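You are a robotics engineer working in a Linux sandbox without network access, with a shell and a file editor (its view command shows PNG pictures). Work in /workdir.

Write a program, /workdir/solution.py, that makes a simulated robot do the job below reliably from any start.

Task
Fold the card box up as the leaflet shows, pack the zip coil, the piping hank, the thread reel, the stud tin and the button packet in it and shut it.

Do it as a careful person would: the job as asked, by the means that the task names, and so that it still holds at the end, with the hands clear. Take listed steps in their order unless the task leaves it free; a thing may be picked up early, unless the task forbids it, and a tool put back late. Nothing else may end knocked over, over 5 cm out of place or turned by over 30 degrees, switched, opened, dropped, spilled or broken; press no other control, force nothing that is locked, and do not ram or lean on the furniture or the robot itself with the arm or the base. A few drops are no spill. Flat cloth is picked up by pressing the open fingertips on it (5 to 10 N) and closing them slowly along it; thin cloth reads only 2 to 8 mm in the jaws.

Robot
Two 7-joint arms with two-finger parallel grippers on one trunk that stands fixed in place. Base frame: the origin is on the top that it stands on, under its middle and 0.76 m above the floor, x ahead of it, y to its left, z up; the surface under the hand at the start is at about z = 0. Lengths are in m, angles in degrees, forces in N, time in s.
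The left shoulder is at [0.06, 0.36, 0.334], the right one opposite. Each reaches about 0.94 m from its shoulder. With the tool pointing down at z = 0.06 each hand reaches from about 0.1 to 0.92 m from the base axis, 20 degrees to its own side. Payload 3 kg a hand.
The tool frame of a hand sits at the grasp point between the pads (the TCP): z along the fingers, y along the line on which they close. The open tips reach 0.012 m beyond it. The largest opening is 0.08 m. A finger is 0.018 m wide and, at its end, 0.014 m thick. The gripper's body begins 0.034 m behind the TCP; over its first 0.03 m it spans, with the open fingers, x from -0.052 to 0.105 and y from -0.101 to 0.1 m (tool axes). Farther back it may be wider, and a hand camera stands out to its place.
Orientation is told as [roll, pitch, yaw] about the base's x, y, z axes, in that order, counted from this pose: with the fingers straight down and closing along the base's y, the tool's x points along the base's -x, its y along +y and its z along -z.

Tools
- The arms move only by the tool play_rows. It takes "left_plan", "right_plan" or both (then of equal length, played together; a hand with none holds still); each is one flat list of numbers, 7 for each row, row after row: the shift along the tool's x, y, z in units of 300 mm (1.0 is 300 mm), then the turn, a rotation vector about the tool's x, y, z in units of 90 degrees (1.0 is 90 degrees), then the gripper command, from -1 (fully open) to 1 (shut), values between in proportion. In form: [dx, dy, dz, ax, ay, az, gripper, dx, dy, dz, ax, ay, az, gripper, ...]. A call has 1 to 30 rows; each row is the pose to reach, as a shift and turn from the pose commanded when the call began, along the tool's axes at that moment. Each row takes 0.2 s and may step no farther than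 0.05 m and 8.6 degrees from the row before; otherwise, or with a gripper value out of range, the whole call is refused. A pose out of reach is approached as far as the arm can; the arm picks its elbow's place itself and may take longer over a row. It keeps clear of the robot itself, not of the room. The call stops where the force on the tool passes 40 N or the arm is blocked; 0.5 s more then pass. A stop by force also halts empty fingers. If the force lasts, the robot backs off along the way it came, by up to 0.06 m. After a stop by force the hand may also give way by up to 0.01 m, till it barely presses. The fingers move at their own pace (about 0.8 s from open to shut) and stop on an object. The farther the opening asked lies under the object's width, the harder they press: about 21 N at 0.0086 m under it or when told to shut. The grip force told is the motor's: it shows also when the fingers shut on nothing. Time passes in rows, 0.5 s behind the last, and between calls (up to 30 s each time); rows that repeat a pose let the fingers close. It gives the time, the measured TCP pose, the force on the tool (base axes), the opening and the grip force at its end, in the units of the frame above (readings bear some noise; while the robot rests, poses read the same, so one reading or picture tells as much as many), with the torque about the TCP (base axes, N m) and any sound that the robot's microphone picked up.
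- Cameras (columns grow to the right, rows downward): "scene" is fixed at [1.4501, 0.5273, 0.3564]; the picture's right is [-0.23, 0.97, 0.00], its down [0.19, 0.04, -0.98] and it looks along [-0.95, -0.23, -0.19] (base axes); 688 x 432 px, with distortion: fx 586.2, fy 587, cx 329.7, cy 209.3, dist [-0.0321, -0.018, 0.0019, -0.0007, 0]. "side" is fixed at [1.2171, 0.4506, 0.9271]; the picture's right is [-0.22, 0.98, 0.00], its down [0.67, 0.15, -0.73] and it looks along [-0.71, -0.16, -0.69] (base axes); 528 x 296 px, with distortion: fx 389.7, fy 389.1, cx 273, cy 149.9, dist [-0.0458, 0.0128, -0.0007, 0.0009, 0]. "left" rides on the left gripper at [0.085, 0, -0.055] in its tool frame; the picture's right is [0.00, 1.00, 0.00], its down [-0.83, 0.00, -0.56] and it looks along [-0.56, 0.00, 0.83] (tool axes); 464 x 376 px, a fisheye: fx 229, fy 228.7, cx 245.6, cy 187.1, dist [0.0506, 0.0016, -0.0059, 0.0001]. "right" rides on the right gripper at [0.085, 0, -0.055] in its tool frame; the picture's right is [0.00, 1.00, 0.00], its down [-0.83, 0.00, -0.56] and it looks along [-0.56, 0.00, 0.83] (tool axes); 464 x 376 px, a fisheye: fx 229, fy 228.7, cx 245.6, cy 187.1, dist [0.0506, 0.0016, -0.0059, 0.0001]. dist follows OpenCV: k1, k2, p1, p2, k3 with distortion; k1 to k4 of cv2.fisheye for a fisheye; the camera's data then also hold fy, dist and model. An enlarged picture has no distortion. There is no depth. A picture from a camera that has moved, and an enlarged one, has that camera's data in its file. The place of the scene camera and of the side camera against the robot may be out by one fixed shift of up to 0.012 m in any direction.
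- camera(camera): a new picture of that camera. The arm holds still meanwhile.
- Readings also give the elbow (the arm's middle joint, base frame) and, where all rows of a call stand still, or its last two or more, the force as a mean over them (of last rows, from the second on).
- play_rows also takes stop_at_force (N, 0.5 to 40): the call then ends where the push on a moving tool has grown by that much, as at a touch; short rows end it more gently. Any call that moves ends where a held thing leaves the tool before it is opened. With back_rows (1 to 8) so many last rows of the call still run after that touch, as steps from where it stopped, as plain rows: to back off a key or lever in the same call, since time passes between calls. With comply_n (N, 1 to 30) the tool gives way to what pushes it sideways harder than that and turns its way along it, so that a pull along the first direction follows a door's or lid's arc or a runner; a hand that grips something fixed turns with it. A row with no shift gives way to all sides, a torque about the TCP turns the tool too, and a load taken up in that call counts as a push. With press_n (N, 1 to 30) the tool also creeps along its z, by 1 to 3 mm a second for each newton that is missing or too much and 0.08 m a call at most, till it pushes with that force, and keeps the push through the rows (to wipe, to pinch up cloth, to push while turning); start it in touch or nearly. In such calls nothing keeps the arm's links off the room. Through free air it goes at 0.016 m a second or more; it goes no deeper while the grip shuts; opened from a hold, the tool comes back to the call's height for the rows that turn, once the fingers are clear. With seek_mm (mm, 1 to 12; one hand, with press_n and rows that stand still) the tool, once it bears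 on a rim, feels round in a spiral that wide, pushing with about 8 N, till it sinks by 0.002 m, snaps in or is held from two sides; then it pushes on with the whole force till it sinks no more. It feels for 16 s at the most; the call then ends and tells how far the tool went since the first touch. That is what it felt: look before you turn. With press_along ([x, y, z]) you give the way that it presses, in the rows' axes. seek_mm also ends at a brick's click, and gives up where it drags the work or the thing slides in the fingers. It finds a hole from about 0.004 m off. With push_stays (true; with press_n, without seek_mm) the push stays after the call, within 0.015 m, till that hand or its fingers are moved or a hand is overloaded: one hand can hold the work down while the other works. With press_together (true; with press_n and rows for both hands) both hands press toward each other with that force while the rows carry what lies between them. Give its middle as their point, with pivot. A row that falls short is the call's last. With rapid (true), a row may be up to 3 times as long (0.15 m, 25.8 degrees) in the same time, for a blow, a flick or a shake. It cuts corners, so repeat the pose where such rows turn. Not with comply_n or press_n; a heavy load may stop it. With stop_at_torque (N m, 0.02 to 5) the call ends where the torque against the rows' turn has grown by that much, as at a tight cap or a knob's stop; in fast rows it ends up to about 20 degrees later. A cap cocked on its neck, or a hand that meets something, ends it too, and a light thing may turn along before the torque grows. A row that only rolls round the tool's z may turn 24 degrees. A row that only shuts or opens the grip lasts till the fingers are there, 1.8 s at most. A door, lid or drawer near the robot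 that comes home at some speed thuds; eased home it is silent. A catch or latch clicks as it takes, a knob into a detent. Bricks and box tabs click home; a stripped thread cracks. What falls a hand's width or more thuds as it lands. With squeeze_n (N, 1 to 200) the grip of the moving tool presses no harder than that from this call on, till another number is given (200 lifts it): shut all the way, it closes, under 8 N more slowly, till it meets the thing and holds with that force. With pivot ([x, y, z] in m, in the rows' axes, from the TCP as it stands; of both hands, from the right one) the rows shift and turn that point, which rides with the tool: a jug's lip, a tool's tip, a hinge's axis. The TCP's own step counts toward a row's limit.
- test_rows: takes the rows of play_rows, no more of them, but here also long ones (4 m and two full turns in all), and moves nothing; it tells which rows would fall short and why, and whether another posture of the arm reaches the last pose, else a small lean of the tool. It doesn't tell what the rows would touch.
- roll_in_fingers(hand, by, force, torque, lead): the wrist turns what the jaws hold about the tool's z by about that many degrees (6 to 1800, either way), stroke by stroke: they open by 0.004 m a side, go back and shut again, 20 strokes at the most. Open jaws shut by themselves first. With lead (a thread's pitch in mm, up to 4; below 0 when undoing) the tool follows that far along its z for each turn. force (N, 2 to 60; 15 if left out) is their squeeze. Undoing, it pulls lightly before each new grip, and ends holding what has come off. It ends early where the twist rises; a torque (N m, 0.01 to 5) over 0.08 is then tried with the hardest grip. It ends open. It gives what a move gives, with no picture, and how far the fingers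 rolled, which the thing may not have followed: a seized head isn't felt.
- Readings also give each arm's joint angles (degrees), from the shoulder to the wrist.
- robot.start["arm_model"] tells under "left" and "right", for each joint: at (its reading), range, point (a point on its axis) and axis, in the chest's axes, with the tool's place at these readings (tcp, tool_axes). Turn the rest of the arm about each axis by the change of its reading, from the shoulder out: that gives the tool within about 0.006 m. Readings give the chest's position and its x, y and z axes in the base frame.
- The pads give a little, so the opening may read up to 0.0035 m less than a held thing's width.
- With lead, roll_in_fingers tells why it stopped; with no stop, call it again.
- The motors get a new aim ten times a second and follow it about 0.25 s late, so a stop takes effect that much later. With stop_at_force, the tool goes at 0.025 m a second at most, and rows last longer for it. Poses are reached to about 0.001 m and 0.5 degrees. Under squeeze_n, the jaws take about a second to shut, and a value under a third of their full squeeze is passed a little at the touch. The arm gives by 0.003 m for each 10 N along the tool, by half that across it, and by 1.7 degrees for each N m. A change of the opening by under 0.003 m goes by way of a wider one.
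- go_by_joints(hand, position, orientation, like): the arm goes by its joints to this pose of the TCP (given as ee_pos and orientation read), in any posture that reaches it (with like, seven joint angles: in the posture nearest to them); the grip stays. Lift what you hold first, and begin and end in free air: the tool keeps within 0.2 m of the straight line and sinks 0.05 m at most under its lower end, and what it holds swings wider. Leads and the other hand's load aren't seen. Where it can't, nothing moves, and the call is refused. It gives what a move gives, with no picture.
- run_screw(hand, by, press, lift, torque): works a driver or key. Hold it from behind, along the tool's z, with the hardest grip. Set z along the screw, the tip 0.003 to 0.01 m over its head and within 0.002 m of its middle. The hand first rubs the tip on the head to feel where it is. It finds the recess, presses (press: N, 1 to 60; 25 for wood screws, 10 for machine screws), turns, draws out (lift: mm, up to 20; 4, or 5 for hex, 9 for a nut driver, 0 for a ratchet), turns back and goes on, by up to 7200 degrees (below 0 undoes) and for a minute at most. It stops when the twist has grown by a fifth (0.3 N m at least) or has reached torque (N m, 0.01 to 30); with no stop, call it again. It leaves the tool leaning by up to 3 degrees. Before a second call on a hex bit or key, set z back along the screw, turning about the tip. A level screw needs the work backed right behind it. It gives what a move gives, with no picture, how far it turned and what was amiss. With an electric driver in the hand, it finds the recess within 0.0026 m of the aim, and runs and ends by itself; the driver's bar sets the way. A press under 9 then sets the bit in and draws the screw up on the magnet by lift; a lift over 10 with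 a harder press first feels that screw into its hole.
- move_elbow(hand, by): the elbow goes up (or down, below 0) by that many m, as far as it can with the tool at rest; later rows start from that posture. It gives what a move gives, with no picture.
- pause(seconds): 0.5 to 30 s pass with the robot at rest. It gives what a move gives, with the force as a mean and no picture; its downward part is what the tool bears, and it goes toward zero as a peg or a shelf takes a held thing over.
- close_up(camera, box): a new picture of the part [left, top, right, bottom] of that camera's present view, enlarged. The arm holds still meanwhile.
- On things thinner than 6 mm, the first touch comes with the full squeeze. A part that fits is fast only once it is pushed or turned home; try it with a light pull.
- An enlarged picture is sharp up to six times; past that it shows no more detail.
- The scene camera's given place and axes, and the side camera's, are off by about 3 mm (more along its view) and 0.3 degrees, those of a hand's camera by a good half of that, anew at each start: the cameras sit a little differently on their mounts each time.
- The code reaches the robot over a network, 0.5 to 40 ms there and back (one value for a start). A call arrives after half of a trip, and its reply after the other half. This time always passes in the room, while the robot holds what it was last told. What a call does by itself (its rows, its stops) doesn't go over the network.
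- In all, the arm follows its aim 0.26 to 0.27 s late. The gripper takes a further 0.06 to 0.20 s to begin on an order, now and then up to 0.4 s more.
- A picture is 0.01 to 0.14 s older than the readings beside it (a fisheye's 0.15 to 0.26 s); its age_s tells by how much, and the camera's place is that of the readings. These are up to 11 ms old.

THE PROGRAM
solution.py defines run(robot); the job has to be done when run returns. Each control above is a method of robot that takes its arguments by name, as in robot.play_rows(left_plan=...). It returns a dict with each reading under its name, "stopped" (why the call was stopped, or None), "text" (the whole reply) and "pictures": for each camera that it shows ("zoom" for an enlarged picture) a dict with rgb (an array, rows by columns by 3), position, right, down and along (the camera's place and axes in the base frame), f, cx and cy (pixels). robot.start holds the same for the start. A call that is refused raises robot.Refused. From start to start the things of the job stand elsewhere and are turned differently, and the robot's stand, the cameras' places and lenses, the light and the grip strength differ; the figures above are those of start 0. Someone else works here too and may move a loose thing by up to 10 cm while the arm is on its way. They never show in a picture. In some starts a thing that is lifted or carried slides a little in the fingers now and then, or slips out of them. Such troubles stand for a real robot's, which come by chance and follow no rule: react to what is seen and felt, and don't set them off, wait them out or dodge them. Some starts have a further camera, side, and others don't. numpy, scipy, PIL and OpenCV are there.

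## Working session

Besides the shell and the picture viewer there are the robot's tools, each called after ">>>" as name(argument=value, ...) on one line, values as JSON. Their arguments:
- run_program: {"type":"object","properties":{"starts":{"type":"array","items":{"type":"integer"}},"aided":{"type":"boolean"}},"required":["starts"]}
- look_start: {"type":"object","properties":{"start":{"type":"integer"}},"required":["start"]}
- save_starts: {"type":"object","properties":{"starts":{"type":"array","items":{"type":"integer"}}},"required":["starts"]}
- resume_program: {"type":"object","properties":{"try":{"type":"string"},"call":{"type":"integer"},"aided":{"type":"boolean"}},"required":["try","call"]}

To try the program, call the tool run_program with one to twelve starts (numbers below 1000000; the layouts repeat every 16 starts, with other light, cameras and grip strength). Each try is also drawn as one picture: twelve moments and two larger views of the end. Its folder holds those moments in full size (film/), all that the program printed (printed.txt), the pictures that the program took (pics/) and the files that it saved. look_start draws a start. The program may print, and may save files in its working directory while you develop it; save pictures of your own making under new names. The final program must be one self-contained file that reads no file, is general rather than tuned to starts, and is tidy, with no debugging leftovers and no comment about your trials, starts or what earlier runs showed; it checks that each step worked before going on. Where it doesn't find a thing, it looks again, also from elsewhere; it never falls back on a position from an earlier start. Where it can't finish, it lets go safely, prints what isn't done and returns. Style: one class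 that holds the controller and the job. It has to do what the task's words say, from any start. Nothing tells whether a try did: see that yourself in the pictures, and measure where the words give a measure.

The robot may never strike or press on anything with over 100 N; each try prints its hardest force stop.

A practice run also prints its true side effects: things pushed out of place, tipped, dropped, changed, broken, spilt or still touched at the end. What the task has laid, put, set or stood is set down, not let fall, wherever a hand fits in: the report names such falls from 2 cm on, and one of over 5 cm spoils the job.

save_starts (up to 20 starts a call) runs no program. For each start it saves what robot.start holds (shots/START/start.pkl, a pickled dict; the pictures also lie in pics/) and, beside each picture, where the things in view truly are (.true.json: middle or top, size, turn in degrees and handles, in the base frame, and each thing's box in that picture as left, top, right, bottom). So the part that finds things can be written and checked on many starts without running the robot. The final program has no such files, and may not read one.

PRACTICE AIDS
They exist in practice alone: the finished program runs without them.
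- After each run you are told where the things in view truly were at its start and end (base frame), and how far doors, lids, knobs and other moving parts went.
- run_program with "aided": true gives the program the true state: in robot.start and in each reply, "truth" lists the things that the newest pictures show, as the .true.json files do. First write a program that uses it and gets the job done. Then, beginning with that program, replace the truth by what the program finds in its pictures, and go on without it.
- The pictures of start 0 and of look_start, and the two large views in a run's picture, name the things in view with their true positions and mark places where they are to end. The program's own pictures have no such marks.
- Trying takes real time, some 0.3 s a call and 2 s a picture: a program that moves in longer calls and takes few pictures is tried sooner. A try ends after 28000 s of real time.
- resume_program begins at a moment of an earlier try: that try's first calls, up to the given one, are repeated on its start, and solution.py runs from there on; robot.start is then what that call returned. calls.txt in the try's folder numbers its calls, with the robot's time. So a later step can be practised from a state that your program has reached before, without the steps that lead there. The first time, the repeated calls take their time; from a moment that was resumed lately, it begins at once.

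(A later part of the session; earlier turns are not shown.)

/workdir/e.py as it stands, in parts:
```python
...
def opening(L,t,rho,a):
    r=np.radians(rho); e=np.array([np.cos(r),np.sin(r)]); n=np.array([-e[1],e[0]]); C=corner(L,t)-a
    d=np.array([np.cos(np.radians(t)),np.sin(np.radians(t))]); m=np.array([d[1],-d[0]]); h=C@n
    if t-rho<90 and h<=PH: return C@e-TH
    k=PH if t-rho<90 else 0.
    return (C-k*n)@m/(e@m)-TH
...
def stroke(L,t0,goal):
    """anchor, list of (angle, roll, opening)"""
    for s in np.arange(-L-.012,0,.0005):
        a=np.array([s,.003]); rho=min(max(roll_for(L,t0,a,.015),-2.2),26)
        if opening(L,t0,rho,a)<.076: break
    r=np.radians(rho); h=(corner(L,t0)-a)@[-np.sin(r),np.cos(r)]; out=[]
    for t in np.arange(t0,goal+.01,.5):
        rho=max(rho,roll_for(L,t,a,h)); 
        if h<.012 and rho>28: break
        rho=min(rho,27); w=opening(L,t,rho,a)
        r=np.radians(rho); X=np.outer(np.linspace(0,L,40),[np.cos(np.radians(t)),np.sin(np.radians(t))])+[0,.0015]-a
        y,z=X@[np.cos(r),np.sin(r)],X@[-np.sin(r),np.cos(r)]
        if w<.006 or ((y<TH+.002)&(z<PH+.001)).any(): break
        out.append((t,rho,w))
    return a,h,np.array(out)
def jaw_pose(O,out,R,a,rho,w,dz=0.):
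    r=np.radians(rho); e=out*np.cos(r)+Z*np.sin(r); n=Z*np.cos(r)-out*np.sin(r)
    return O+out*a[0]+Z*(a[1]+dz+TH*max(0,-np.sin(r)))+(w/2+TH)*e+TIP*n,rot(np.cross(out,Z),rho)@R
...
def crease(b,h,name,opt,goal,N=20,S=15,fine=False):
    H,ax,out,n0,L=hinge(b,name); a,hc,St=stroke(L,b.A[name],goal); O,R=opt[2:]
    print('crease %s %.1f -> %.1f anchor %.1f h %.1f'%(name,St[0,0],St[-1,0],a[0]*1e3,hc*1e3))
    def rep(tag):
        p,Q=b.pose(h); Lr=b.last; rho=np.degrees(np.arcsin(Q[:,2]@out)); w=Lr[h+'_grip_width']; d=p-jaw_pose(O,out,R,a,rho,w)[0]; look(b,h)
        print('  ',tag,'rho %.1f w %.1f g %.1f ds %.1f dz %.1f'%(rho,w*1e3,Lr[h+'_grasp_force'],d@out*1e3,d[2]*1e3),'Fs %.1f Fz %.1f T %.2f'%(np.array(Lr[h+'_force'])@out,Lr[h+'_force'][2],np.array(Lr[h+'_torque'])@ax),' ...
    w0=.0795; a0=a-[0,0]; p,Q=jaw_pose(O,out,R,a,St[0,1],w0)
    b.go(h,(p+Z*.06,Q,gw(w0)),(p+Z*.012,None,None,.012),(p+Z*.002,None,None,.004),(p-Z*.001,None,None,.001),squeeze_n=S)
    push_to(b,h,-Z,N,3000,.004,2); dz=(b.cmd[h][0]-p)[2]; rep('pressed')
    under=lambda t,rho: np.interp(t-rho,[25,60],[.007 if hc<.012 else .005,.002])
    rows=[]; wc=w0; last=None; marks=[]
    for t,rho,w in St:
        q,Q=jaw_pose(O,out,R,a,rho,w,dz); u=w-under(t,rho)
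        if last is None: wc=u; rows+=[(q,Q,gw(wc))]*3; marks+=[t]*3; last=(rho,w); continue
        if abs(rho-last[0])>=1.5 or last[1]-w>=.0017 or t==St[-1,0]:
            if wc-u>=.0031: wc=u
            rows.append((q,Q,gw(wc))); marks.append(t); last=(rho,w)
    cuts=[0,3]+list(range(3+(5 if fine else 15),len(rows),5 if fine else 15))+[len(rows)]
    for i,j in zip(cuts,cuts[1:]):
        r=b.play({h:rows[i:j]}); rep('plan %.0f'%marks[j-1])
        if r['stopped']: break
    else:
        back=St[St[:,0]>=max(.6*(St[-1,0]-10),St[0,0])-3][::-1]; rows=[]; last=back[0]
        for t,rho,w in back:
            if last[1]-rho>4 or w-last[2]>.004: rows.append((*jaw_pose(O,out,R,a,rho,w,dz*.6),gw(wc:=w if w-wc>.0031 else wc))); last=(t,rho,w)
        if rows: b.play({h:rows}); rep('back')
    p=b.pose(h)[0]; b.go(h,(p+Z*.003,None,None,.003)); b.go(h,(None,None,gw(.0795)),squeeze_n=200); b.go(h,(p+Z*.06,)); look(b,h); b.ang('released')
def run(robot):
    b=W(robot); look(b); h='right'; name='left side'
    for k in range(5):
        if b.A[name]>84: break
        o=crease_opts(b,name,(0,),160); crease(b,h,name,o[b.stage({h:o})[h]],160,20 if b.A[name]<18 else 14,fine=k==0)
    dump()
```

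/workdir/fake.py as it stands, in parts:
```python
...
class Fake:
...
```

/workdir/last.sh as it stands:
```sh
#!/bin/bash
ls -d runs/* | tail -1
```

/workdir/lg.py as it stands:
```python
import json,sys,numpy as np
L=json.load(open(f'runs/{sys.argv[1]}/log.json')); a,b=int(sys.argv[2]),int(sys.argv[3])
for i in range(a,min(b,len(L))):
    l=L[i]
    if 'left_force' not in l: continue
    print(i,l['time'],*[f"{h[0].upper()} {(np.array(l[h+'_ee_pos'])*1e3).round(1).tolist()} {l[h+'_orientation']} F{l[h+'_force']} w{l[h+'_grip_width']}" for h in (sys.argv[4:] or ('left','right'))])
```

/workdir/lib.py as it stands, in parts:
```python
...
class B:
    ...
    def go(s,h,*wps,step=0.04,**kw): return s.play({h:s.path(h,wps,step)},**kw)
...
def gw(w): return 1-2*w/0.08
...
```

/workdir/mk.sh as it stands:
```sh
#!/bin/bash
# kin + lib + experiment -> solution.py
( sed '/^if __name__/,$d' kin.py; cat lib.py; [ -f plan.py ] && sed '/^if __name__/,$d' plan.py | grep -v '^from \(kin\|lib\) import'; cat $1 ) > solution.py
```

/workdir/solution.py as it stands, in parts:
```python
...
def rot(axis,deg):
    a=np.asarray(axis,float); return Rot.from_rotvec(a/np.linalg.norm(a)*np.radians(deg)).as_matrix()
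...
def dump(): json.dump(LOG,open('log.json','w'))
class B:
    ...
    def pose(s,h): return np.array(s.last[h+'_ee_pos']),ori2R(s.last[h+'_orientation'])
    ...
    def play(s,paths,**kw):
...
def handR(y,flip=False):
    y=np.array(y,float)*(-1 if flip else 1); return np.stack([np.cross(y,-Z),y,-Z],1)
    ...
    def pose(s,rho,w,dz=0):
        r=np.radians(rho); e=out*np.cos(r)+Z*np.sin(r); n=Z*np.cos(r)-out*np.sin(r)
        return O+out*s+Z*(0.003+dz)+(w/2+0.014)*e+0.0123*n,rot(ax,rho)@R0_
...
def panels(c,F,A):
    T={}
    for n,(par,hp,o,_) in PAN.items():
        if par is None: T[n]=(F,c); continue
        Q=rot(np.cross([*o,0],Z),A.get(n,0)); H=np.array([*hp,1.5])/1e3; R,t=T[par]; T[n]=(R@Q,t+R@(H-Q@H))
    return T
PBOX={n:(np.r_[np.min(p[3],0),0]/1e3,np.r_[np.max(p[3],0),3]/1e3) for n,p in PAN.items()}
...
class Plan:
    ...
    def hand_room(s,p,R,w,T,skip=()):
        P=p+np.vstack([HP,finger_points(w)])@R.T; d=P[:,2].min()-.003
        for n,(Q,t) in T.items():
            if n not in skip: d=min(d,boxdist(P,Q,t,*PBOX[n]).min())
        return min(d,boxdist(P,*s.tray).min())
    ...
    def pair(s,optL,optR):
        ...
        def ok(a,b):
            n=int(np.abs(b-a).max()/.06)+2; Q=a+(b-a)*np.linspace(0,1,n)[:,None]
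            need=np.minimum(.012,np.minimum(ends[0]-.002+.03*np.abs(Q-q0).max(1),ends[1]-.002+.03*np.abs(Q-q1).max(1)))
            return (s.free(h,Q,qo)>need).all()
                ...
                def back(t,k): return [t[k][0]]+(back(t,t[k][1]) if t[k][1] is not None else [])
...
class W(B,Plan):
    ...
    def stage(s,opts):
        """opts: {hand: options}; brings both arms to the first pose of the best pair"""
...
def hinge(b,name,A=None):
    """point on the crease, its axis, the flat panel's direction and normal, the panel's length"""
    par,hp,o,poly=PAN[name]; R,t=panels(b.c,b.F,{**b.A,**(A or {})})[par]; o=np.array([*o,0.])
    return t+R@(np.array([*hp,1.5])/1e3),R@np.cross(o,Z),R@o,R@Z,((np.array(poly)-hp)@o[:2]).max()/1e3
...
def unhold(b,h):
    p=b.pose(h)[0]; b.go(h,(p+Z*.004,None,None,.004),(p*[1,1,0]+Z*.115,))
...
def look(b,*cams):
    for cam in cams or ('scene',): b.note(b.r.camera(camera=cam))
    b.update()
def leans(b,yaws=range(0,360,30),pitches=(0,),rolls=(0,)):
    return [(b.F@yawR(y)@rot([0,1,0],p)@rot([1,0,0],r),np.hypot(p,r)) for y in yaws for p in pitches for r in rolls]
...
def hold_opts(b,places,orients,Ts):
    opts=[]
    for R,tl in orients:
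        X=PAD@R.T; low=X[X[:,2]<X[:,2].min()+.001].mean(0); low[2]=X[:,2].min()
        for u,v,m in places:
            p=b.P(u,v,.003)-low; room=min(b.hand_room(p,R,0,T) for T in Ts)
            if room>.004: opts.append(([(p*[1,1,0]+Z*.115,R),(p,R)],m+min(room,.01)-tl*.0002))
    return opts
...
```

>>> run_program(starts=[0], aided=true)

```text
start 0: the program ran to its end; ended at 78 s after 86 calls; force stops 2, the hardest at 40 N; side effects: none; picture: runs/031_start0/film.png
truly, at the start (base frame, m): card box middle [0.252, 0.255, 0.002], turned 87.0 degrees; zip coil middle [0.609, 0.349, 0.017], turned 171.0 degrees; card box inside top [0.251, 0.255, 0.003], turned 87.0 degrees; piping hank middle [0.595, 0.26, 0.016], turned 171.0 degrees; thread reel middle [0.528, 0.322, 0.018], turned 171.0 degrees; stud tin middle [0.512, 0.213, 0.015], turned 171.0 degrees; button packet middle [0.58, 0.166, 0.016], turned 171.0 degrees; card box right front ear middle [0.371, 0.377, 0.002], turned to -0.0 degrees (shut 90.0, open 0.0); card box right side middle [0.258, 0.383, 0.002], turned to 0.0 degrees (shut 90.0, open 0.0); card box left front ear middle [0.359, 0.122, 0.002], turned to -0.0 degrees (shut 90.0, open 0.0); card box inner wall middle [0.425, 0.247, 0.002], turned to -0.0 degrees (shut 90.0, open 0.0); card box wall top middle [0.395, 0.248, 0.002], turned to -0.0 degrees (shut 90.0, open 0.0); card box front wall middle [0.366, 0.249, 0.002], turned to -0.0 degrees (shut 90.0, open 0.0); leaflet middle [0.301, -0.117, 0.133], turned 172.0 degrees; notions tray middle [0.559, 0.266, 0.006], turned 171.0 degrees; card box right back ear middle [0.146, 0.388, 0.002], turned to 0.0 degrees (shut 90.0, open 0.0)
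truly, at the end (base frame, m): card box middle [0.252, 0.282, 0.002], turned 88.0 degrees; zip coil middle [0.609, 0.349, 0.017], turned 171.0 degrees; card box inside top [0.25, 0.282, 0.003], turned 88.0 degrees; piping hank middle [0.595, 0.26, 0.016], turned 171.0 degrees; thread reel middle [0.528, 0.322, 0.018], turned 171.0 degrees; stud tin middle [0.512, 0.213, 0.015], turned 171.0 degrees; button packet middle [0.58, 0.166, 0.016], turned 171.0 degrees; card box left side middle [0.248, 0.153, 0.002], turned to 1.0 degrees (shut 90.0, open 0.0); card box left front ear middle [0.36, 0.15, 0.002], turned to 0.0 degrees (shut 90.0, open 0.0); card box left back ear middle [0.135, 0.157, 0.002], turned to 0.3 degrees (shut 90.0, open 0.0); card box front wall middle [0.365, 0.278, 0.002], turned to 0.1 degrees (shut 90.0, open 0.0); card box back wall middle [0.138, 0.285, 0.002], turned to -0.0 degrees (shut 90.0, open 0.0); card box wall top middle [0.395, 0.277, 0.002], turned to -0.0 degrees (shut 90.0, open 0.0); card box inner wall middle [0.424, 0.276, 0.002], turned to -0.0 degrees (shut 90.0, open 0.0); card box left lid wing middle [0.023, 0.171, 0.002], turned to 0.1 degrees (shut 90.0, open 0.0); card box right front ear middle [0.368, 0.406, 0.002], turned to 0.2 degrees (shut 90.0, open 0.0)
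truly, parts that move: card box right front ear turns from 90 (shut) to 0 (open) degrees: -0 at the start, -0 to 0.2 on the way, 0.2 at the end; card box right side turns from 90 (shut) to 0 (open) degrees: 0 at the start, 0 to 0.2 on the way, 0.2 at the end; card box left front ear turns from 90 (shut) to 0 (open) degrees: -0 at the start, -0 to -0 on the way, 0 at the end; card box inner wall turns from 90 (shut) to 0 (open) degrees: -0 at the start, -0 to -0 on the way, -0 at the end; card box wall top turns from 90 (shut) to 0 (open) degrees: -0 at the start, -0 to -0 on the way, -0 at the end; card box front wall turns from 90 (shut) to 0 (open) degrees: -0 at the start, -0 to 0.2 on the way, 0.1 at the end; card box right back ear turns from 90 (shut) to 0 (open) degrees: 0 at the start, 0 to 0 on the way, 0 at the end; card box left side turns from 90 (shut) to 0 (open) degrees: 0 at the start, 0 to 9.9 on the way, 1 at the end
ds 2.2 dz -1.5 Fs 2.3 Fz 11.2 T -0.32 now 0.1 box [253. 257.]
   back rho 9.9 w 72.3 g 0.1 ds -0.9 dz -0.9 Fs -2.7 Fz 8.0 T -0.41 now 0.1 box [253. 260.]
released box [0.253, 0.259, 0.002] 87.0 0 {}
stage clear 0.026 {'left': [-0.0, 0.0, -0.0], 'right': [2.0, 0.0, -3.0]} 0.0s
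crease left side 0.1 -> 50.6 anchor -37.0 h 0.5
   pressed rho -1.7 w 80.0 g 1.3 ds -0.4 dz -0.3 Fs 7.4 Fz 20.4 T 0.52 now 0.1 box [253. 259.]
STOP stopped in row 2 (right hand): the force on the tool passed its limit at 40 N (the reading
   plan 0 rho -1.8 w 72.6 g 0.2 ds 2.8 dz 0.1 Fs 0.5 Fz 0.9 T -0.04 now 0.0 box [253. 259.]
released box [0.252, 0.261, 0.002] 87.0 0 {}
stage clear 0.026 {'left': [-0.0, 0.0, -0.0], 'right': [2.0, 0.0, -3.0]} 0.0s
crease left side 0.0 -> 50.5 anchor -37.0 h 0.5
   pressed rho -1.7 w 79.8 g 0.2 ds 0.2 dz -0.0 Fs 9.6 Fz 19.8 T 0.35 now 0.0 box [252. 261.]
   plan 0 rho -1.8 w 72.7 g 8.0 ds 1.8 dz -0.4 Fs 8.0 Fz 16.8 T 0.12 now 0.1 box [253. 262.]
   plan 44 rho 23.4 w 60.7 g 0.1 ds 2.9 dz -0.6 Fs -0.4 Fz 7.3 T -0.26 now 0.0 box [253. 263.]
   plan 50 rho 26.6 w 60.2 g 0.0 ds 3.0 dz -1.0 Fs 1.1 Fz 9.1 T -0.28 now 0.0 box [253. 263.]
   back rho 9.7 w 72.9 g 0.2 ds -0.4 dz -0.6 Fs -2.0 Fz 2.9 T -0.06 now 0.3 box [253. 266.]
released box [0.253, 0.266, 0.002] 87.0 0 {}
stage clear 0.023 {'left': [-0.0, -0.0, -0.0], 'right': [2.0, 0.0, -3.0]} 0.1s
crease left side 0.3 -> 50.8 anchor -37.0 h 0.7
   pressed rho -1.7 w 79.6 g 0.2 ds -1.3 dz -0.2 Fs 4.4 Fz 19.8 T 0.33 now 0.3 box [253. 266.]
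   plan 0 rho -1.8 w 72.8 g 9.6 ds 1.5 dz -0.4 Fs 6.9 Fz 21.6 T 0.40 now 0.2 box [253. 267.]
   plan 45 rho 23.2 w 61.0 g 0.0 ds 0.5 dz -0.9 Fs 0.5 Fz 10.7 T -0.36 now 0.1 box [254. 270.]
   plan 51 rho 26.5 w 60.5 g 0.1 ds 0.4 dz -1.4 Fs 0.8 Fz 11.7 T -0.35 now 0.1 box [254. 270.]
   back rho 9.5 w 73.1 g 0.5 ds -1.7 dz -0.9 Fs -2.2 Fz 7.6 T -0.39 now 0.2 box [253. 272.]
released box [0.253, 0.273, 0.002] 88.0 0 {}
stage clear 0.026 {'left': [-0.0, -0.0, -0.0], 'right': [2.0, 0.0, -2.0]} 0.0s
crease left side 0.2 -> 50.7 anchor -37.0 h 0.6
   pressed rho -1.7 w 80.0 g 0.5 ds -0.4 dz -0.2 Fs 6.6 Fz 20.9 T 0.38 now 0.2 box [253. 273.]
   plan 0 rho -1.8 w 72.2 g 8.4 ds 1.3 dz -0.1 Fs 7.9 Fz 21.6 T 0.25 now 0.3 box [253. 275.]
STOP stopped in row 3 (right hand): the force on the tool passed its limit at 40 N (the reading
   plan 45 rho -1.8 w 72.2 g 0.0 ds -0.4 dz -0.1 Fs 0.6 Fz 0.7 T 0.04 now 0.7 box [252. 278.]
released box [0.252, 0.282, 0.002] 88.0 0 {'left side': 1.0}
```

```bash
cd /workdir; head -9 runs/031_start0/printed.txt; python3 lg.py 031_start0 3 16 right; ls runs/031_start0/pics | head
```

```text
stage clear 0.026 {'left': [-0.0, 0.0, -0.0], 'right': [2.0, 0.0, -3.0]} 0.0s
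crease left side 0.0 -> 50.5 anchor -37.0 h 0.5
   pressed rho -1.7 w 79.8 g 0.2 ds -0.7 dz -0.2 Fs 5.3 Fz 20.6 T 0.41 now 0.0 box [252. 255.]
   plan 0 rho -1.8 w 74.0 g 12.2 ds 1.8 dz -0.1 Fs 11.4 Fz 23.2 T 0.32 now 0.0 box [252. 254.]
   plan 15 rho 5.1 w 71.0 g 6.7 ds 0.2 dz -1.2 Fs 1.0 Fz 13.0 T -0.71 now 9.9 box [253. 259.]
   plan 30 rho 14.7 w 64.0 g 0.1 ds 2.2 dz -1.6 Fs 1.9 Fz 12.4 T -0.45 now 0.0 box [253. 257.]
   plan 44 rho 23.4 w 61.4 g 0.1 ds 2.1 dz -1.2 Fs 0.2 Fz 10.7 T -0.38 now 0.1 box [253. 257.]
   plan 50 rho 26.3 w 60.5 g 0.0 ds 2.2 dz -1.5 Fs 2.3 Fz 11.2 T -0.32 now 0.1 box [253. 257.]
   back rho 9.9 w 72.3 g 0.1 ds -0.9 dz -0.9 Fs -2.7 Fz 8.0 T -0.41 now 0.1 box [253. 260.]
3 2.6 R [246.0, 137.8, 114.6] [2.1, -0.4, -3.1] F[-0.2, -1.3, 0.1] w0.08
4 5.5 R [245.8, 136.4, 14.2] [2.0, -0.2, -3.1] F[-0.4, 2.4, 2.2] w0.0796
5 6.5 R [245.9, 136.6, 14.0] [1.8, 0.0, -3.1] F[-1.8, -2.8, 12.7] w0.0798
6 7.4 R [245.9, 136.6, 13.9] [1.7, -0.1, -3.1] F[-1.4, -5.2, 20.6] w0.0798
8 8.5 R [246.1, 137.0, 14.0] [1.8, 0.0, -3.1] F[-2.5, -11.3, 23.2] w0.074
10 10.1 R [247.0, 141.7, 18.5] [-5.1, -0.2, -3.1] F[-0.8, -1.0, 13.0] w0.071
12 12.1 R [247.5, 146.5, 25.1] [-14.7, -0.1, -2.8] F[-0.8, -1.9, 12.4] w0.064
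14 14.2 R [247.3, 151.9, 31.0] [-23.4, -0.2, -3.1] F[1.8, -0.3, 10.7] w0.0614
000_left.json
000_left.png
000_right.json
000_right.png
000_scene.json
000_scene.png
000_side.json
000_side.png
001_scene.json
001_scene.png
```

```bash
cd /workdir; python3 - <<'EOF'
s=open('/workdir/e.py').read()
a=s.index("    w0=.0795; a0"); b=s.index("    cuts=[0,3]")
s=s[:a]+'''    w0=.0795; a=a+[(St[0,2]-w0)*np.cos(np.radians(St[0,1])),0]; sh=(St[0,2]-w0); a=a-[sh*np.cos(np.radians(St[0,1])),0]
    O=O-out*.002; p,Q=jaw_pose(O+out*(St[0,2]-w0),out,R,a,St[0,1]+.6,w0); O=O+out*(St[0,2]-w0)*0
    b.go(h,(p+Z*.06+out*.006,Q,gw(w0)),(p+Z*.012+out*.006,None,None,.012),(p+Z*.001+out*.006,None,None,.004),(p+Z*.0007,None,None,.0015),(p-Z*.0015,None,None,.001),squeeze_n=S)
    for i in range(4):
        f=b.last[h+'_force'][2]
        if f>N-2: break
        b.go(h,(b.cmd[h][0]-Z*min(.004,(N-f)/3000),),step=.001)
    dz=(b.cmd[h][0]-p)[2]; rep('pressed')
    under=lambda t,rho: .012 if hc<.012 else np.interp(t-rho,[25,60],[.005,.002])
    rows=[]; wc=w0; last=None; marks=[]
    for t,rho,w in St:
        q,Q=jaw_pose(O-out*np.interp(t-St[0,0],[0,15],[0,.002]),out,R,a,rho+.6,w,dz-.00008*N*(np.clip(rho/4,0,1)-np.clip(St[0,1]/4,0,1))); u=w-under(t,rho)
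        if last is None: wc=u; rows+=[(q,Q,gw(wc))]*3; marks+=[t]*3; last=(rho,w); continue
        if abs(rho-last[0])>=1.2 or last[1]-w>=.0017 or t==St[-1,0]:
            if wc-u>=.0031: wc=u
            rows.append((q,Q,gw(wc))); marks.append(t); last=(rho,w)
'''+s[b:]
s=s.replace("if opening(L,t0,rho,a)<.076: break","if opening(L,t0,rho,a)<.0795: break").replace("fine=k==0","fine=k<2").replace("S=15","S=14").replace("160,20 if","160,21 if")
s=s.replace("        if r['stopped']: break\n    else:","        if r['stopped']: print(r['stopped']); break\n        if b.A[name]<marks[j-1]-15: print('slipped'); break\n    else:")
open('/workdir/e.py','w').write(s)
EOF
./mk.sh e.py; python3 fake.py 0 | head -5
```

```text
stage clear 0.024 {'left': [-0.0, 0.0, -0.0], 'right': [2.0, 0.0, -3.0]} 0.1s
crease left side 0.0 -> 52.5 anchor -40.5 h 0.6
   pressed rho -1.6 w 79.5 g 0.2 ds -0.4 dz -17.5 Fs 0.2 Fz -0.2 T 0.01 now 0.0 box [252. 255.]
   plan 0 rho -1.6 w 67.0 g 0.2 ds 6.0 dz -17.7 Fs 0.2 Fz -0.2 T 0.01 now 0.0 box [252. 255.]
   plan 12 rho 5.5 w 67.0 g 0.2 ds 4.0 dz -18.6 Fs 0.2 Fz -0.2 T 0.01 now 0.0 box [252. 255.]
```

>>> run_program(starts=[0], aided=true)

```text
start 0: the program crashed; ended at 96 s after 73 calls; force stops 1, the hardest at 40 N; side effects: none; picture: runs/032_start0/film.png
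truly, at the start (base frame, m): card box middle [0.252, 0.255, 0.002], turned 87.0 degrees; zip coil middle [0.609, 0.349, 0.017], turned 171.0 degrees; card box inside top [0.251, 0.255, 0.003], turned 87.0 degrees; piping hank middle [0.595, 0.26, 0.016], turned 171.0 degrees; thread reel middle [0.528, 0.322, 0.018], turned 171.0 degrees; stud tin middle [0.512, 0.213, 0.015], turned 171.0 degrees; button packet middle [0.58, 0.166, 0.016], turned 171.0 degrees; card box right front ear middle [0.371, 0.377, 0.002], turned to -0.0 degrees (shut 90.0, open 0.0); card box right side middle [0.258, 0.383, 0.002], turned to 0.0 degrees (shut 90.0, open 0.0); card box left front ear middle [0.359, 0.122, 0.002], turned to -0.0 degrees (shut 90.0, open 0.0); card box inner wall middle [0.425, 0.247, 0.002], turned to -0.0 degrees (shut 90.0, open 0.0); card box wall top middle [0.395, 0.248, 0.002], turned to -0.0 degrees (shut 90.0, open 0.0); card box front wall middle [0.366, 0.249, 0.002], turned to -0.0 degrees (shut 90.0, open 0.0); leaflet middle [0.301, -0.117, 0.133], turned 172.0 degrees; notions tray middle [0.559, 0.266, 0.006], turned 171.0 degrees; card box right back ear middle [0.146, 0.388, 0.002], turned to 0.0 degrees (shut 90.0, open 0.0)
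truly, at the end (base frame, m): card box middle [0.248, 0.387, 0.002], turned 95.0 degrees; zip coil middle [0.609, 0.349, 0.017], turned 171.0 degrees; card box inside top [0.247, 0.387, 0.003], turned 95.0 degrees; piping hank middle [0.595, 0.26, 0.016], turned 171.0 degrees; thread reel middle [0.528, 0.322, 0.018], turned 171.0 degrees; stud tin middle [0.512, 0.213, 0.015], turned 171.0 degrees; button packet middle [0.58, 0.166, 0.016], turned 171.0 degrees; card box left side middle [0.26, 0.262, 0.014], turned to 28.6 degrees (shut 90.0, open 0.0); card box left back ear middle [0.148, 0.252, 0.014], turned to 0.0 degrees (shut 90.0, open 0.0); card box left front ear middle [0.372, 0.273, 0.014], turned to -0.0 degrees (shut 90.0, open 0.0); card box back wall middle [0.136, 0.376, 0.002], turned to 0.0 degrees (shut 90.0, open 0.0); card box front wall middle [0.361, 0.397, 0.002], turned to 0.1 degrees (shut 90.0, open 0.0); card box wall top middle [0.391, 0.4, 0.002], turned to -0.1 degrees (shut 90.0, open 0.0); card box inner wall middle [0.42, 0.403, 0.002], turned to -0.0 degrees (shut 90.0, open 0.0); card box left lid wing middle [0.036, 0.248, 0.002], turned to 0.1 degrees (shut 90.0, open 0.0); card box lid middle [0.028, 0.366, 0.002], turned to -0.0 degrees (shut 90.0, open 0.0)
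truly, parts that move: card box right front ear turns from 90 (shut) to 0 (open) degrees: -0 at the start, -0 to 0.3 on the way, 0.3 at the end; card box right side turns from 90 (shut) to 0 (open) degrees: 0 at the start, 0 to 0.3 on the way, 0.3 at the end; card box left front ear turns from 90 (shut) to 0 (open) degrees: -0 at the start, -0 to -0 on the way, -0 at the end; card box inner wall turns from 90 (shut) to 0 (open) degrees: -0 at the start, -0.1 to -0 on the way, -0 at the end; card box wall top turns from 90 (shut) to 0 (open) degrees: -0 at the start, -0.1 to -0 on the way, -0.1 at the end; card box front wall turns from 90 (shut) to 0 (open) degrees: -0 at the start, -0 to 0.4 on the way, 0.1 at the end; card box right back ear turns from 90 (shut) to 0 (open) degrees: 0 at the start, 0 to 0 on the way, 0 at the end; card box left side turns from 90 (shut) to 0 (open) degrees: 0 at the start, 0 to 49.3 on the way, 28.6 at the end
ho -1.7 w 77.8 g 11.3 ds 0.1 dz -0.1 Fs 6.9 Fz 22.1 T 0.19 now 1.1 box [254. 269.]
   plan 14 rho 3.7 w 71.2 g 8.7 ds -0.6 dz -1.0 Fs 6.2 Fz 19.6 T -0.82 now 8.8 box [254. 276.]
   plan 26 rho 10.9 w 69.5 g 5.9 ds -1.6 dz -1.8 Fs 4.7 Fz 15.0 T -0.87 now 19.2 box [254. 277.]
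   plan 39 rho 18.2 w 67.4 g 8.2 ds -1.6 dz -1.6 Fs 2.5 Fz 15.7 T -0.68 now 31.0 box [254. 278.]
   plan 51 rho 26.0 w 57.0 g 0.1 ds 2.0 dz -1.7 Fs 5.2 Fz 15.6 T -0.31 now 11.5 box [253. 287.]
slipped
released box [0.253, 0.294, 0.002] 89.0 0 {'left side': 11.5}
stage clear 0.026 {'left': [-0.0, 0.0, -0.0], 'right': [2.0, 0.0, -1.0]} 0.1s
crease left side 11.5 -> 67.0 anchor -42.0 h 11.2
   pressed rho -1.7 w 80.2 g 0.2 ds -0.2 dz -0.2 Fs 7.4 Fz 22.2 T 0.21 now 11.4 box [253. 296.]
   plan 12 rho -1.7 w 77.4 g 11.9 ds 1.6 dz -0.2 Fs 8.3 Fz 21.2 T 0.19 now 11.3 box [253. 296.]
   plan 49 rho 17.7 w 62.2 g 2.6 ds 0.2 dz -1.4 Fs 4.5 Fz 14.5 T -0.66 now 36.8 box [254. 310.]
   plan 67 rho 27.1 w 51.6 g 0.1 ds 2.3 dz -1.4 Fs 4.2 Fz 12.8 T -0.27 now 18.3 box [252. 329.]
slipped
released box [0.252, 0.339, 0.002] 92.0 0 {'left side': 18.3}
stage clear 0.016 {'left': [-0.0, 0.0, -0.0], 'right': [1.0, 0.0, 2.0]} 0.0s
crease left side 18.3 -> 144.8 anchor -43.0 h 15.0
   pressed rho -1.2 w 79.7 g 0.3 ds -0.8 dz -0.4 Fs 4.1 Fz 13.8 T -0.49 now 16.5 box [251. 341.]
   plan 18 rho -1.1 w 77.0 g 5.2 ds 0.2 dz -0.3 Fs 4.6 Fz 13.7 T -0.39 now 16.9 box [252. 343.]
   plan 56 rho 18.2 w 68.4 g 0.6 ds -3.5 dz -1.6 Fs 4.9 Fz 15.5 T -0.64 now 49.3 box [251. 348.]
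   plan 90 rho 27.1 w 46.1 g 0.1 ds -3.6 dz -1.9 Fs 4.6 Fz 15.6 T -0.26 now 28.6 box [249. 374.]
slipped
!! right hand out of reach, approached as far as the arm can: row 2 (row 2: the arm would meet the robot's body; short by 0.017 m and 0.0 degrees)
released box [0.248, 0.387, 0.002] 95.0 0 {'left side': 28.6}
Traceback (most recent call last):
  File "solution.py", line 487, in run
    o=crease_opts(b,name,(0,),160); crease(b,h,name,o[b.stage({h:o})[h]],160,21 if b.A[name]<18 else 14,fine=k<2)
                                                      ~~~~~~~^^^^^^^
  File "solution.py", line 326, in stage
    if best is None: raise RuntimeError('no posture')
                     ^^^^^^^^^^^^^^^^^^^^^^^^^^^^^^^^
RuntimeError: no posture
```

```bash
cd /workdir; head -22 $(./last.sh)/printed.txt
```

```text
stage clear 0.024 {'left': [-0.0, 0.0, -0.0], 'right': [2.0, 0.0, -3.0]} 0.1s
crease left side 0.0 -> 52.5 anchor -40.5 h 0.6
   pressed rho -1.6 w 80.0 g 0.1 ds -1.1 dz -0.4 Fs 8.9 Fz 21.1 T 0.01 now 0.0 box [252. 257.]
   plan 0 rho -1.7 w 79.6 g 11.5 ds -1.1 dz -0.3 Fs 8.5 Fz 21.7 T 0.07 now 0.0 box [252. 257.]
   plan 12 rho 3.6 w 74.6 g 11.8 ds -1.7 dz -0.9 Fs 3.4 Fz 17.5 T -0.85 now 8.2 box [253. 262.]
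STOP stopped in row 5 (right hand): the force on the tool passed its limit at 40 N (the reading
   plan 25 rho 9.4 w 71.5 g 0.0 ds -3.0 dz -0.0 Fs 0.9 Fz 0.8 T -0.07 now 1.1 box [254. 266.]
stopped in row 5 (right hand): the force on the tool passed its limit at 40 N (the readings are from after the stop); the commanded pose is now the measured one
released box [0.254, 0.266, 0.002] 88.0 0 {'left side': 1.1}
stage clear 0.026 {'left': [-0.0, 0.0, -0.0], 'right': [2.0, 0.0, -2.0]} 0.1s
crease left side 1.1 -> 53.6 anchor -40.5 h 1.6
   pressed rho -1.7 w 79.6 g 0.3 ds -1.3 dz -0.1 Fs 5.7 Fz 20.3 T 0.24 now 1.1 box [254. 269.]
   plan 1 rho -1.7 w 77.8 g 11.3 ds 0.1 dz -0.1 Fs 6.9 Fz 22.1 T 0.19 now 1.1 box [254. 269.]
   plan 14 rho 3.7 w 71.2 g 8.7 ds -0.6 dz -1.0 Fs 6.2 Fz 19.6 T -0.82 now 8.8 box [254. 276.]
   plan 26 rho 10.9 w 69.5 g 5.9 ds -1.6 dz -1.8 Fs 4.7 Fz 15.0 T -0.87 now 19.2 box [254. 277.]
   plan 39 rho 18.2 w 67.4 g 8.2 ds -1.6 dz -1.6 Fs 2.5 Fz 15.7 T -0.68 now 31.0 box [254. 278.]
   plan 51 rho 26.0 w 57.0 g 0.1 ds 2.0 dz -1.7 Fs 5.2 Fz 15.6 T -0.31 now 11.5 box [253. 287.]
slipped
released box [0.253, 0.294, 0.002] 89.0 0 {'left side': 11.5}
stage clear 0.026 {'left': [-0.0, 0.0, -0.0], 'right': [2.0, 0.0, -1.0]} 0.1s
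crease left side 11.5 -> 67.0 anchor -42.0 h 11.2
   pressed rho -1.7 w 80.2 g 0.2 ds -0.2 dz -0.2 Fs 7.4 Fz 22.2 T 0.21 now 11.4 box [253. 296.]
```

```bash
cd /workdir; cp e.py e_onehand.py
cat > e.py <<'EOF'
def cloud():
    P=[]
    for s in (1,-1):
        for z in np.arange(.0123,-.0346,-.0015):
            out=.0145+np.clip((-.0055-z)*.55,0,.0105); inn=0. if z>-.0056 else out-.011; half=.009 if z>-.0056 else .01
            for y in np.linspace(inn,out,8): P+=[(half,s*y,z),(-half,s*y,z)]
            for x in np.linspace(-half,half,10): P.append((x,s*out,z))
    return np.array(P)
FING=cloud()
def meet(X,p,a,T,name):
    """how far the points p+X move along a till they meet the panel"""
    Q,t=T[name]; lo,hi=PBOX[name]; L=(p+X-t)@Q; d=a@Q; d=np.where(np.abs(d)<1e-9,1e-9,d); u,v=(lo-L)/d,(hi-L)/d
    e,x=np.minimum(u,v).max(1),np.maximum(u,v).min(1); ok=e<=x
    return e[ok].min() if ok.any() else None
def rim(L,t): t=np.radians(t); return .0015+L*np.sin(t)-.0015*np.cos(t)
def flap_pose(b,name,R,al,t,t0,r=.042):
    H,ax,d0,n0,L=hinge(b,name); X=FING@R.T; k=X[:,2]<X[:,2].min()+.001; low=X[k].mean(0); low[2]=X[:,2].min(); low+=d0*((X[k]-low)@d0).min()
    T=panels(b.c,b.F,{**b.A,name:t}); O=(H+ax*al)*[1,1,0]; r=L-.011
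    z=rim(L,min(t,50))-min(rim(L,t0)-.0005,.009)
    if t>90: z=min(z,.0015+r*np.sin(np.radians(t)))
    if t<=120:
        p=O+d0*.1+Z*z-low; s=meet(X,p-Z*.0005,-d0,T,name); return None if s is None else p-d0*s
    p=O+d0*min(r*np.cos(np.radians(t)),0)*min(1,z/(.0015+r*np.sin(np.radians(t))))+Z*.1-low; s=meet(X,p,-Z,T,name); return None if s is None else p-Z*s
def flap_opts(b,name,al,t1,orients):
    t0=b.A[name]; H,ax,d0,n0,L=hinge(b,name); keys=[t0,45]+([90,125,t1] if t1>90 else []); Ts=[panels(b.c,b.F,{**b.A,name:t}) for t in keys]; opts=[]
    for R,tl in orients:
        P=[flap_pose(b,name,R,al,t,t0) for t in keys]
        if any(p is None for p in P): continue
        P[0]=P[0]+d0*.006; room=min(b.hand_room(p,R,0,T) for p,T in zip(P,Ts))
        if room>.002: opts.append(([(P[0]*[1,1,0]+Z*.115,R)]+[(p,R) for p in P],min(room,.01)-tl*.0002-(.008 if abs(R[:,1]@d0)>.7 else 0),al))
    return opts,Ts
def upright(b,name):
    H,ax,d0,n0,L=hinge(b,name)
    return [(rot(d0,t)@handR(d0,f),abs(t)) for f in (0,1) for t in (-40,-30,-15,0,15,30,40)]+[(rot(d0,t)@handR(ax,f),abs(t)) for f in (0,1) for t in (-15,-8,0,8,15)]
def choose(b,jobs):
    """jobs: (worker options, holder options)"""
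    best=None
    for wo,ho in jobs:
        for h,o in (('left','right'),('right','left')):
            r=b.pair(*((wo,ho) if h=='left' else (ho,wo)))
            if r and (best is None or r[0]>best[0]): best=(r[0],h,o,wo,ho)
    _,h,o,wo,ho=best; k=b.stage({h:wo,o:ho}); return h,o,wo[k[h]],ho[k[o]]
def press_on(b,h,opt,N=24):
    p,R=opt[0][1]; b.go(h,(None,R,1),(p+Z*.015,R),(p+Z*.002,None,None,.005),(p-Z*.003,None,None,.0012),squeeze_n=200)
    for i in range(5):
        f=b.last[h+'_force'][2]
        if f>N-2: break
        b.go(h,(b.cmd[h][0]-Z*min(.004,(N-f)/3200),),step=.0008)
def flap(b,h,o,name,opt,t1,N=12):
    R=opt[0][0][1]; al=opt[2]; t0=b.A[name]; H,ax,d0,n0,L=hinge(b,name); p=flap_pose(b,name,R,al,t0,t0)
    def rep(tag): look(b,h); print('  ',tag,'F',(b.F.T@b.last[h+'_force']).round(1),'H',(b.F.T@b.last[o+'_force']).round(1),'now',b.A[name],'box',(b.c[:2]*1e3).round(),b.T['card box']['yaw'])
    b.go(h,(p+d0*.004+Z*.07,R,1),(p+d0*.004+Z*.008,),(p+d0*.003,None,None,.003))
    b.go(h,(b.cmd[h][0]+Z*(p-b.pose(h)[0])[2]-d0*.004,),step=.0008); off=b.cmd[h][0]-p
    if t0<25:
        for i in range(6):
            f=np.array(b.last[h+'_force'])@d0
            if f>(N if t0<5 else 6)-1.5: break
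            b.go(h,(b.cmd[h][0]-d0*np.clip(((N if t0<5 else 6)-f)/3000,.001,.003),),step=.0005)
        off=b.cmd[h][0]-p; print('   off',(off@d0*1e3).round(1),'tip z',((b.pose(h)[0]-p)[2]*1e3).round(1)); rep('in')
    c,F=b.c.copy(),b.F.copy(); ts=np.r_[np.arange(t0,min(t1,50),3)[1:],np.arange(50,t1,6),t1]
    P=[flap_pose(b,name,R,al,t,t0) for t in ts]; back=[flap_pose(b,name,R,al,t,t0) for t in np.arange(t1,max(50,.6*(t1-10)-8),-12)]
    P=[(q+off*np.interp(t,[50,90],[1,0])-d0*np.interp(t,[t0,t0+20,50,90],[0,.002,.002,0]),R,1) for q,t in zip(P,ts)]
    for part in np.array_split(np.arange(len(P)),2 if t1<50 else 4):
        r=b.play({h:[P[i] for i in part]}); rep('plan %.0f'%ts[part[-1]])
        if r['stopped']: break
    if t1<50: b.go(h,(b.cmd[h][0]+d0*.02,None,None,.007))
    else: b.go(h,*[(q,) for q in back],(back[-1]+d0*.008,),(back[-1]*[1,1,0]+d0*.008+Z*.115,))
    rep('off')
def side_jobs(b,name):
    H,ax,d0,n0,L=hinge(b,name); jobs=[]; sg=np.sign(d0@b.F[:,1])
    for u in (-.065,0,.065):
        wo,Ts=flap_opts(b,name,u*(ax@b.F[:,0]),160,upright(b,name))
        ho=hold_opts(b,[(u+du,sg*v,-abs(du)*.3) for du in ((0,) if u==0 else (0,-u*.4)) for v in (.0,-.04,-.07)],leans(b,range(0,360,45),(-35,-20,0,20,35)),Ts)
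        jobs.append((wo,ho))
    return jobs
def run(robot):
    b=W(robot); look(b)
    for name in ('right side','left side'):
        h,o,w,k=choose(b,side_jobs(b,name)); print(h,'lifts at',w[2],'hold at',(b.F.T@(k[0][1][0]-b.c)).round(3))
        press_on(b,o,k)
        for i in range(3):
            if b.A[name]>4: break
            flap(b,h,o,name,w,30)
        flap(b,h,o,name,w,160); unhold(b,o); look(b,'scene',h)
    dump()
EOF
./mk.sh e.py;  cat > t.py <<'EOF'
from solution import *
from fake import Fake
for i in range(16):
    b=W(Fake(i)); out=[]; t=time.time()
    for name in ('right side','left side'):
        res=[[b.pair(*x) for x in (j,j[::-1])] for j in side_jobs(b,name)]
        out+=[name[0],*['%s/%s'%tuple('%3.0f'%(r[1]*1e3) if r else '  -' for r in rr) for rr in res]]; b.A[name]=88; b.box=panels(b.c,b.F,b.A)
    print(i,*out,'%.0fs'%(time.time()-t))
EOF
python3 t.py;  python3 fake.py 0 | grep -v "^  "
```

```text
0 r -21/  -  -6/  -   5/  - l -69/  - -63/ -4 -56/-35 13s
1 r   -/  - -21/  -  16/  - l -55/-55 -63/-53 -57/-33 12s
2 r   -/  - -21/  -  11/  - l -67/  - -62/  - -66/ -4 12s
3 r   -/  - -21/-77   9/-54 l -63/-55 -53/-55 -56/-49 12s
4 r   -/  - -21/-41 -18/-34 l -55/-54 -47/-35 -56/-35 14s
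5 r -21/-13  11/-59   8/-46 l -88/ -4 -69/-49 -53/-53 12s
6 r   -/  -   -/  -   -/-81 l   -/  - -56/-76 -60/-61 11s
7 r   -/  - -21/  -  11/-63 l -53/-47 -51/-47 -63/  1 13s
8 r -24/  -   8/-82   5/-81 l -68/ -8 -56/-35 -59/  4 13s
9 r   -/  - -21/-62  11/-50 l -59/-47 -55/-47 -64/-47 13s
10 r  -9/-45   8/-50  10/-70 l -63/-28 -63/ -4 -38/ -7 14s
11 r -10/  -  -8/  -  11/  - l   -/  - -80/-49 -81/-49 11s
12 r   -/  - -25/  -   7/  - l -61/  - -65/-79 -66/  1 12s
13 r -21/  -  11/-78   5/  - l -76/-33 -57/-49   -/  - 12s
14 r -21/-45  11/-41 -18/-48 l -78/-33 -53/-47   -/  - 13s
15 r   -/  - -21/  -  11/  - l -64/  - -70/  - -60/  1 12s
stage clear 0.005 {'left': [-15.0, 0.0, -93.0], 'right': [-0.0, 0.0, 42.0]} 0.4s
left lifts at 0.06499999999999999 hold at [ 0.065 -0.07   0.015]
stage clear 0.013 {'left': [-0.0, -20.0, -138.0], 'right': [-0.0, 0.0, 87.0]} 0.7s
right lifts at -0.06499999999999999 hold at [0.062 0.067 0.018]
```

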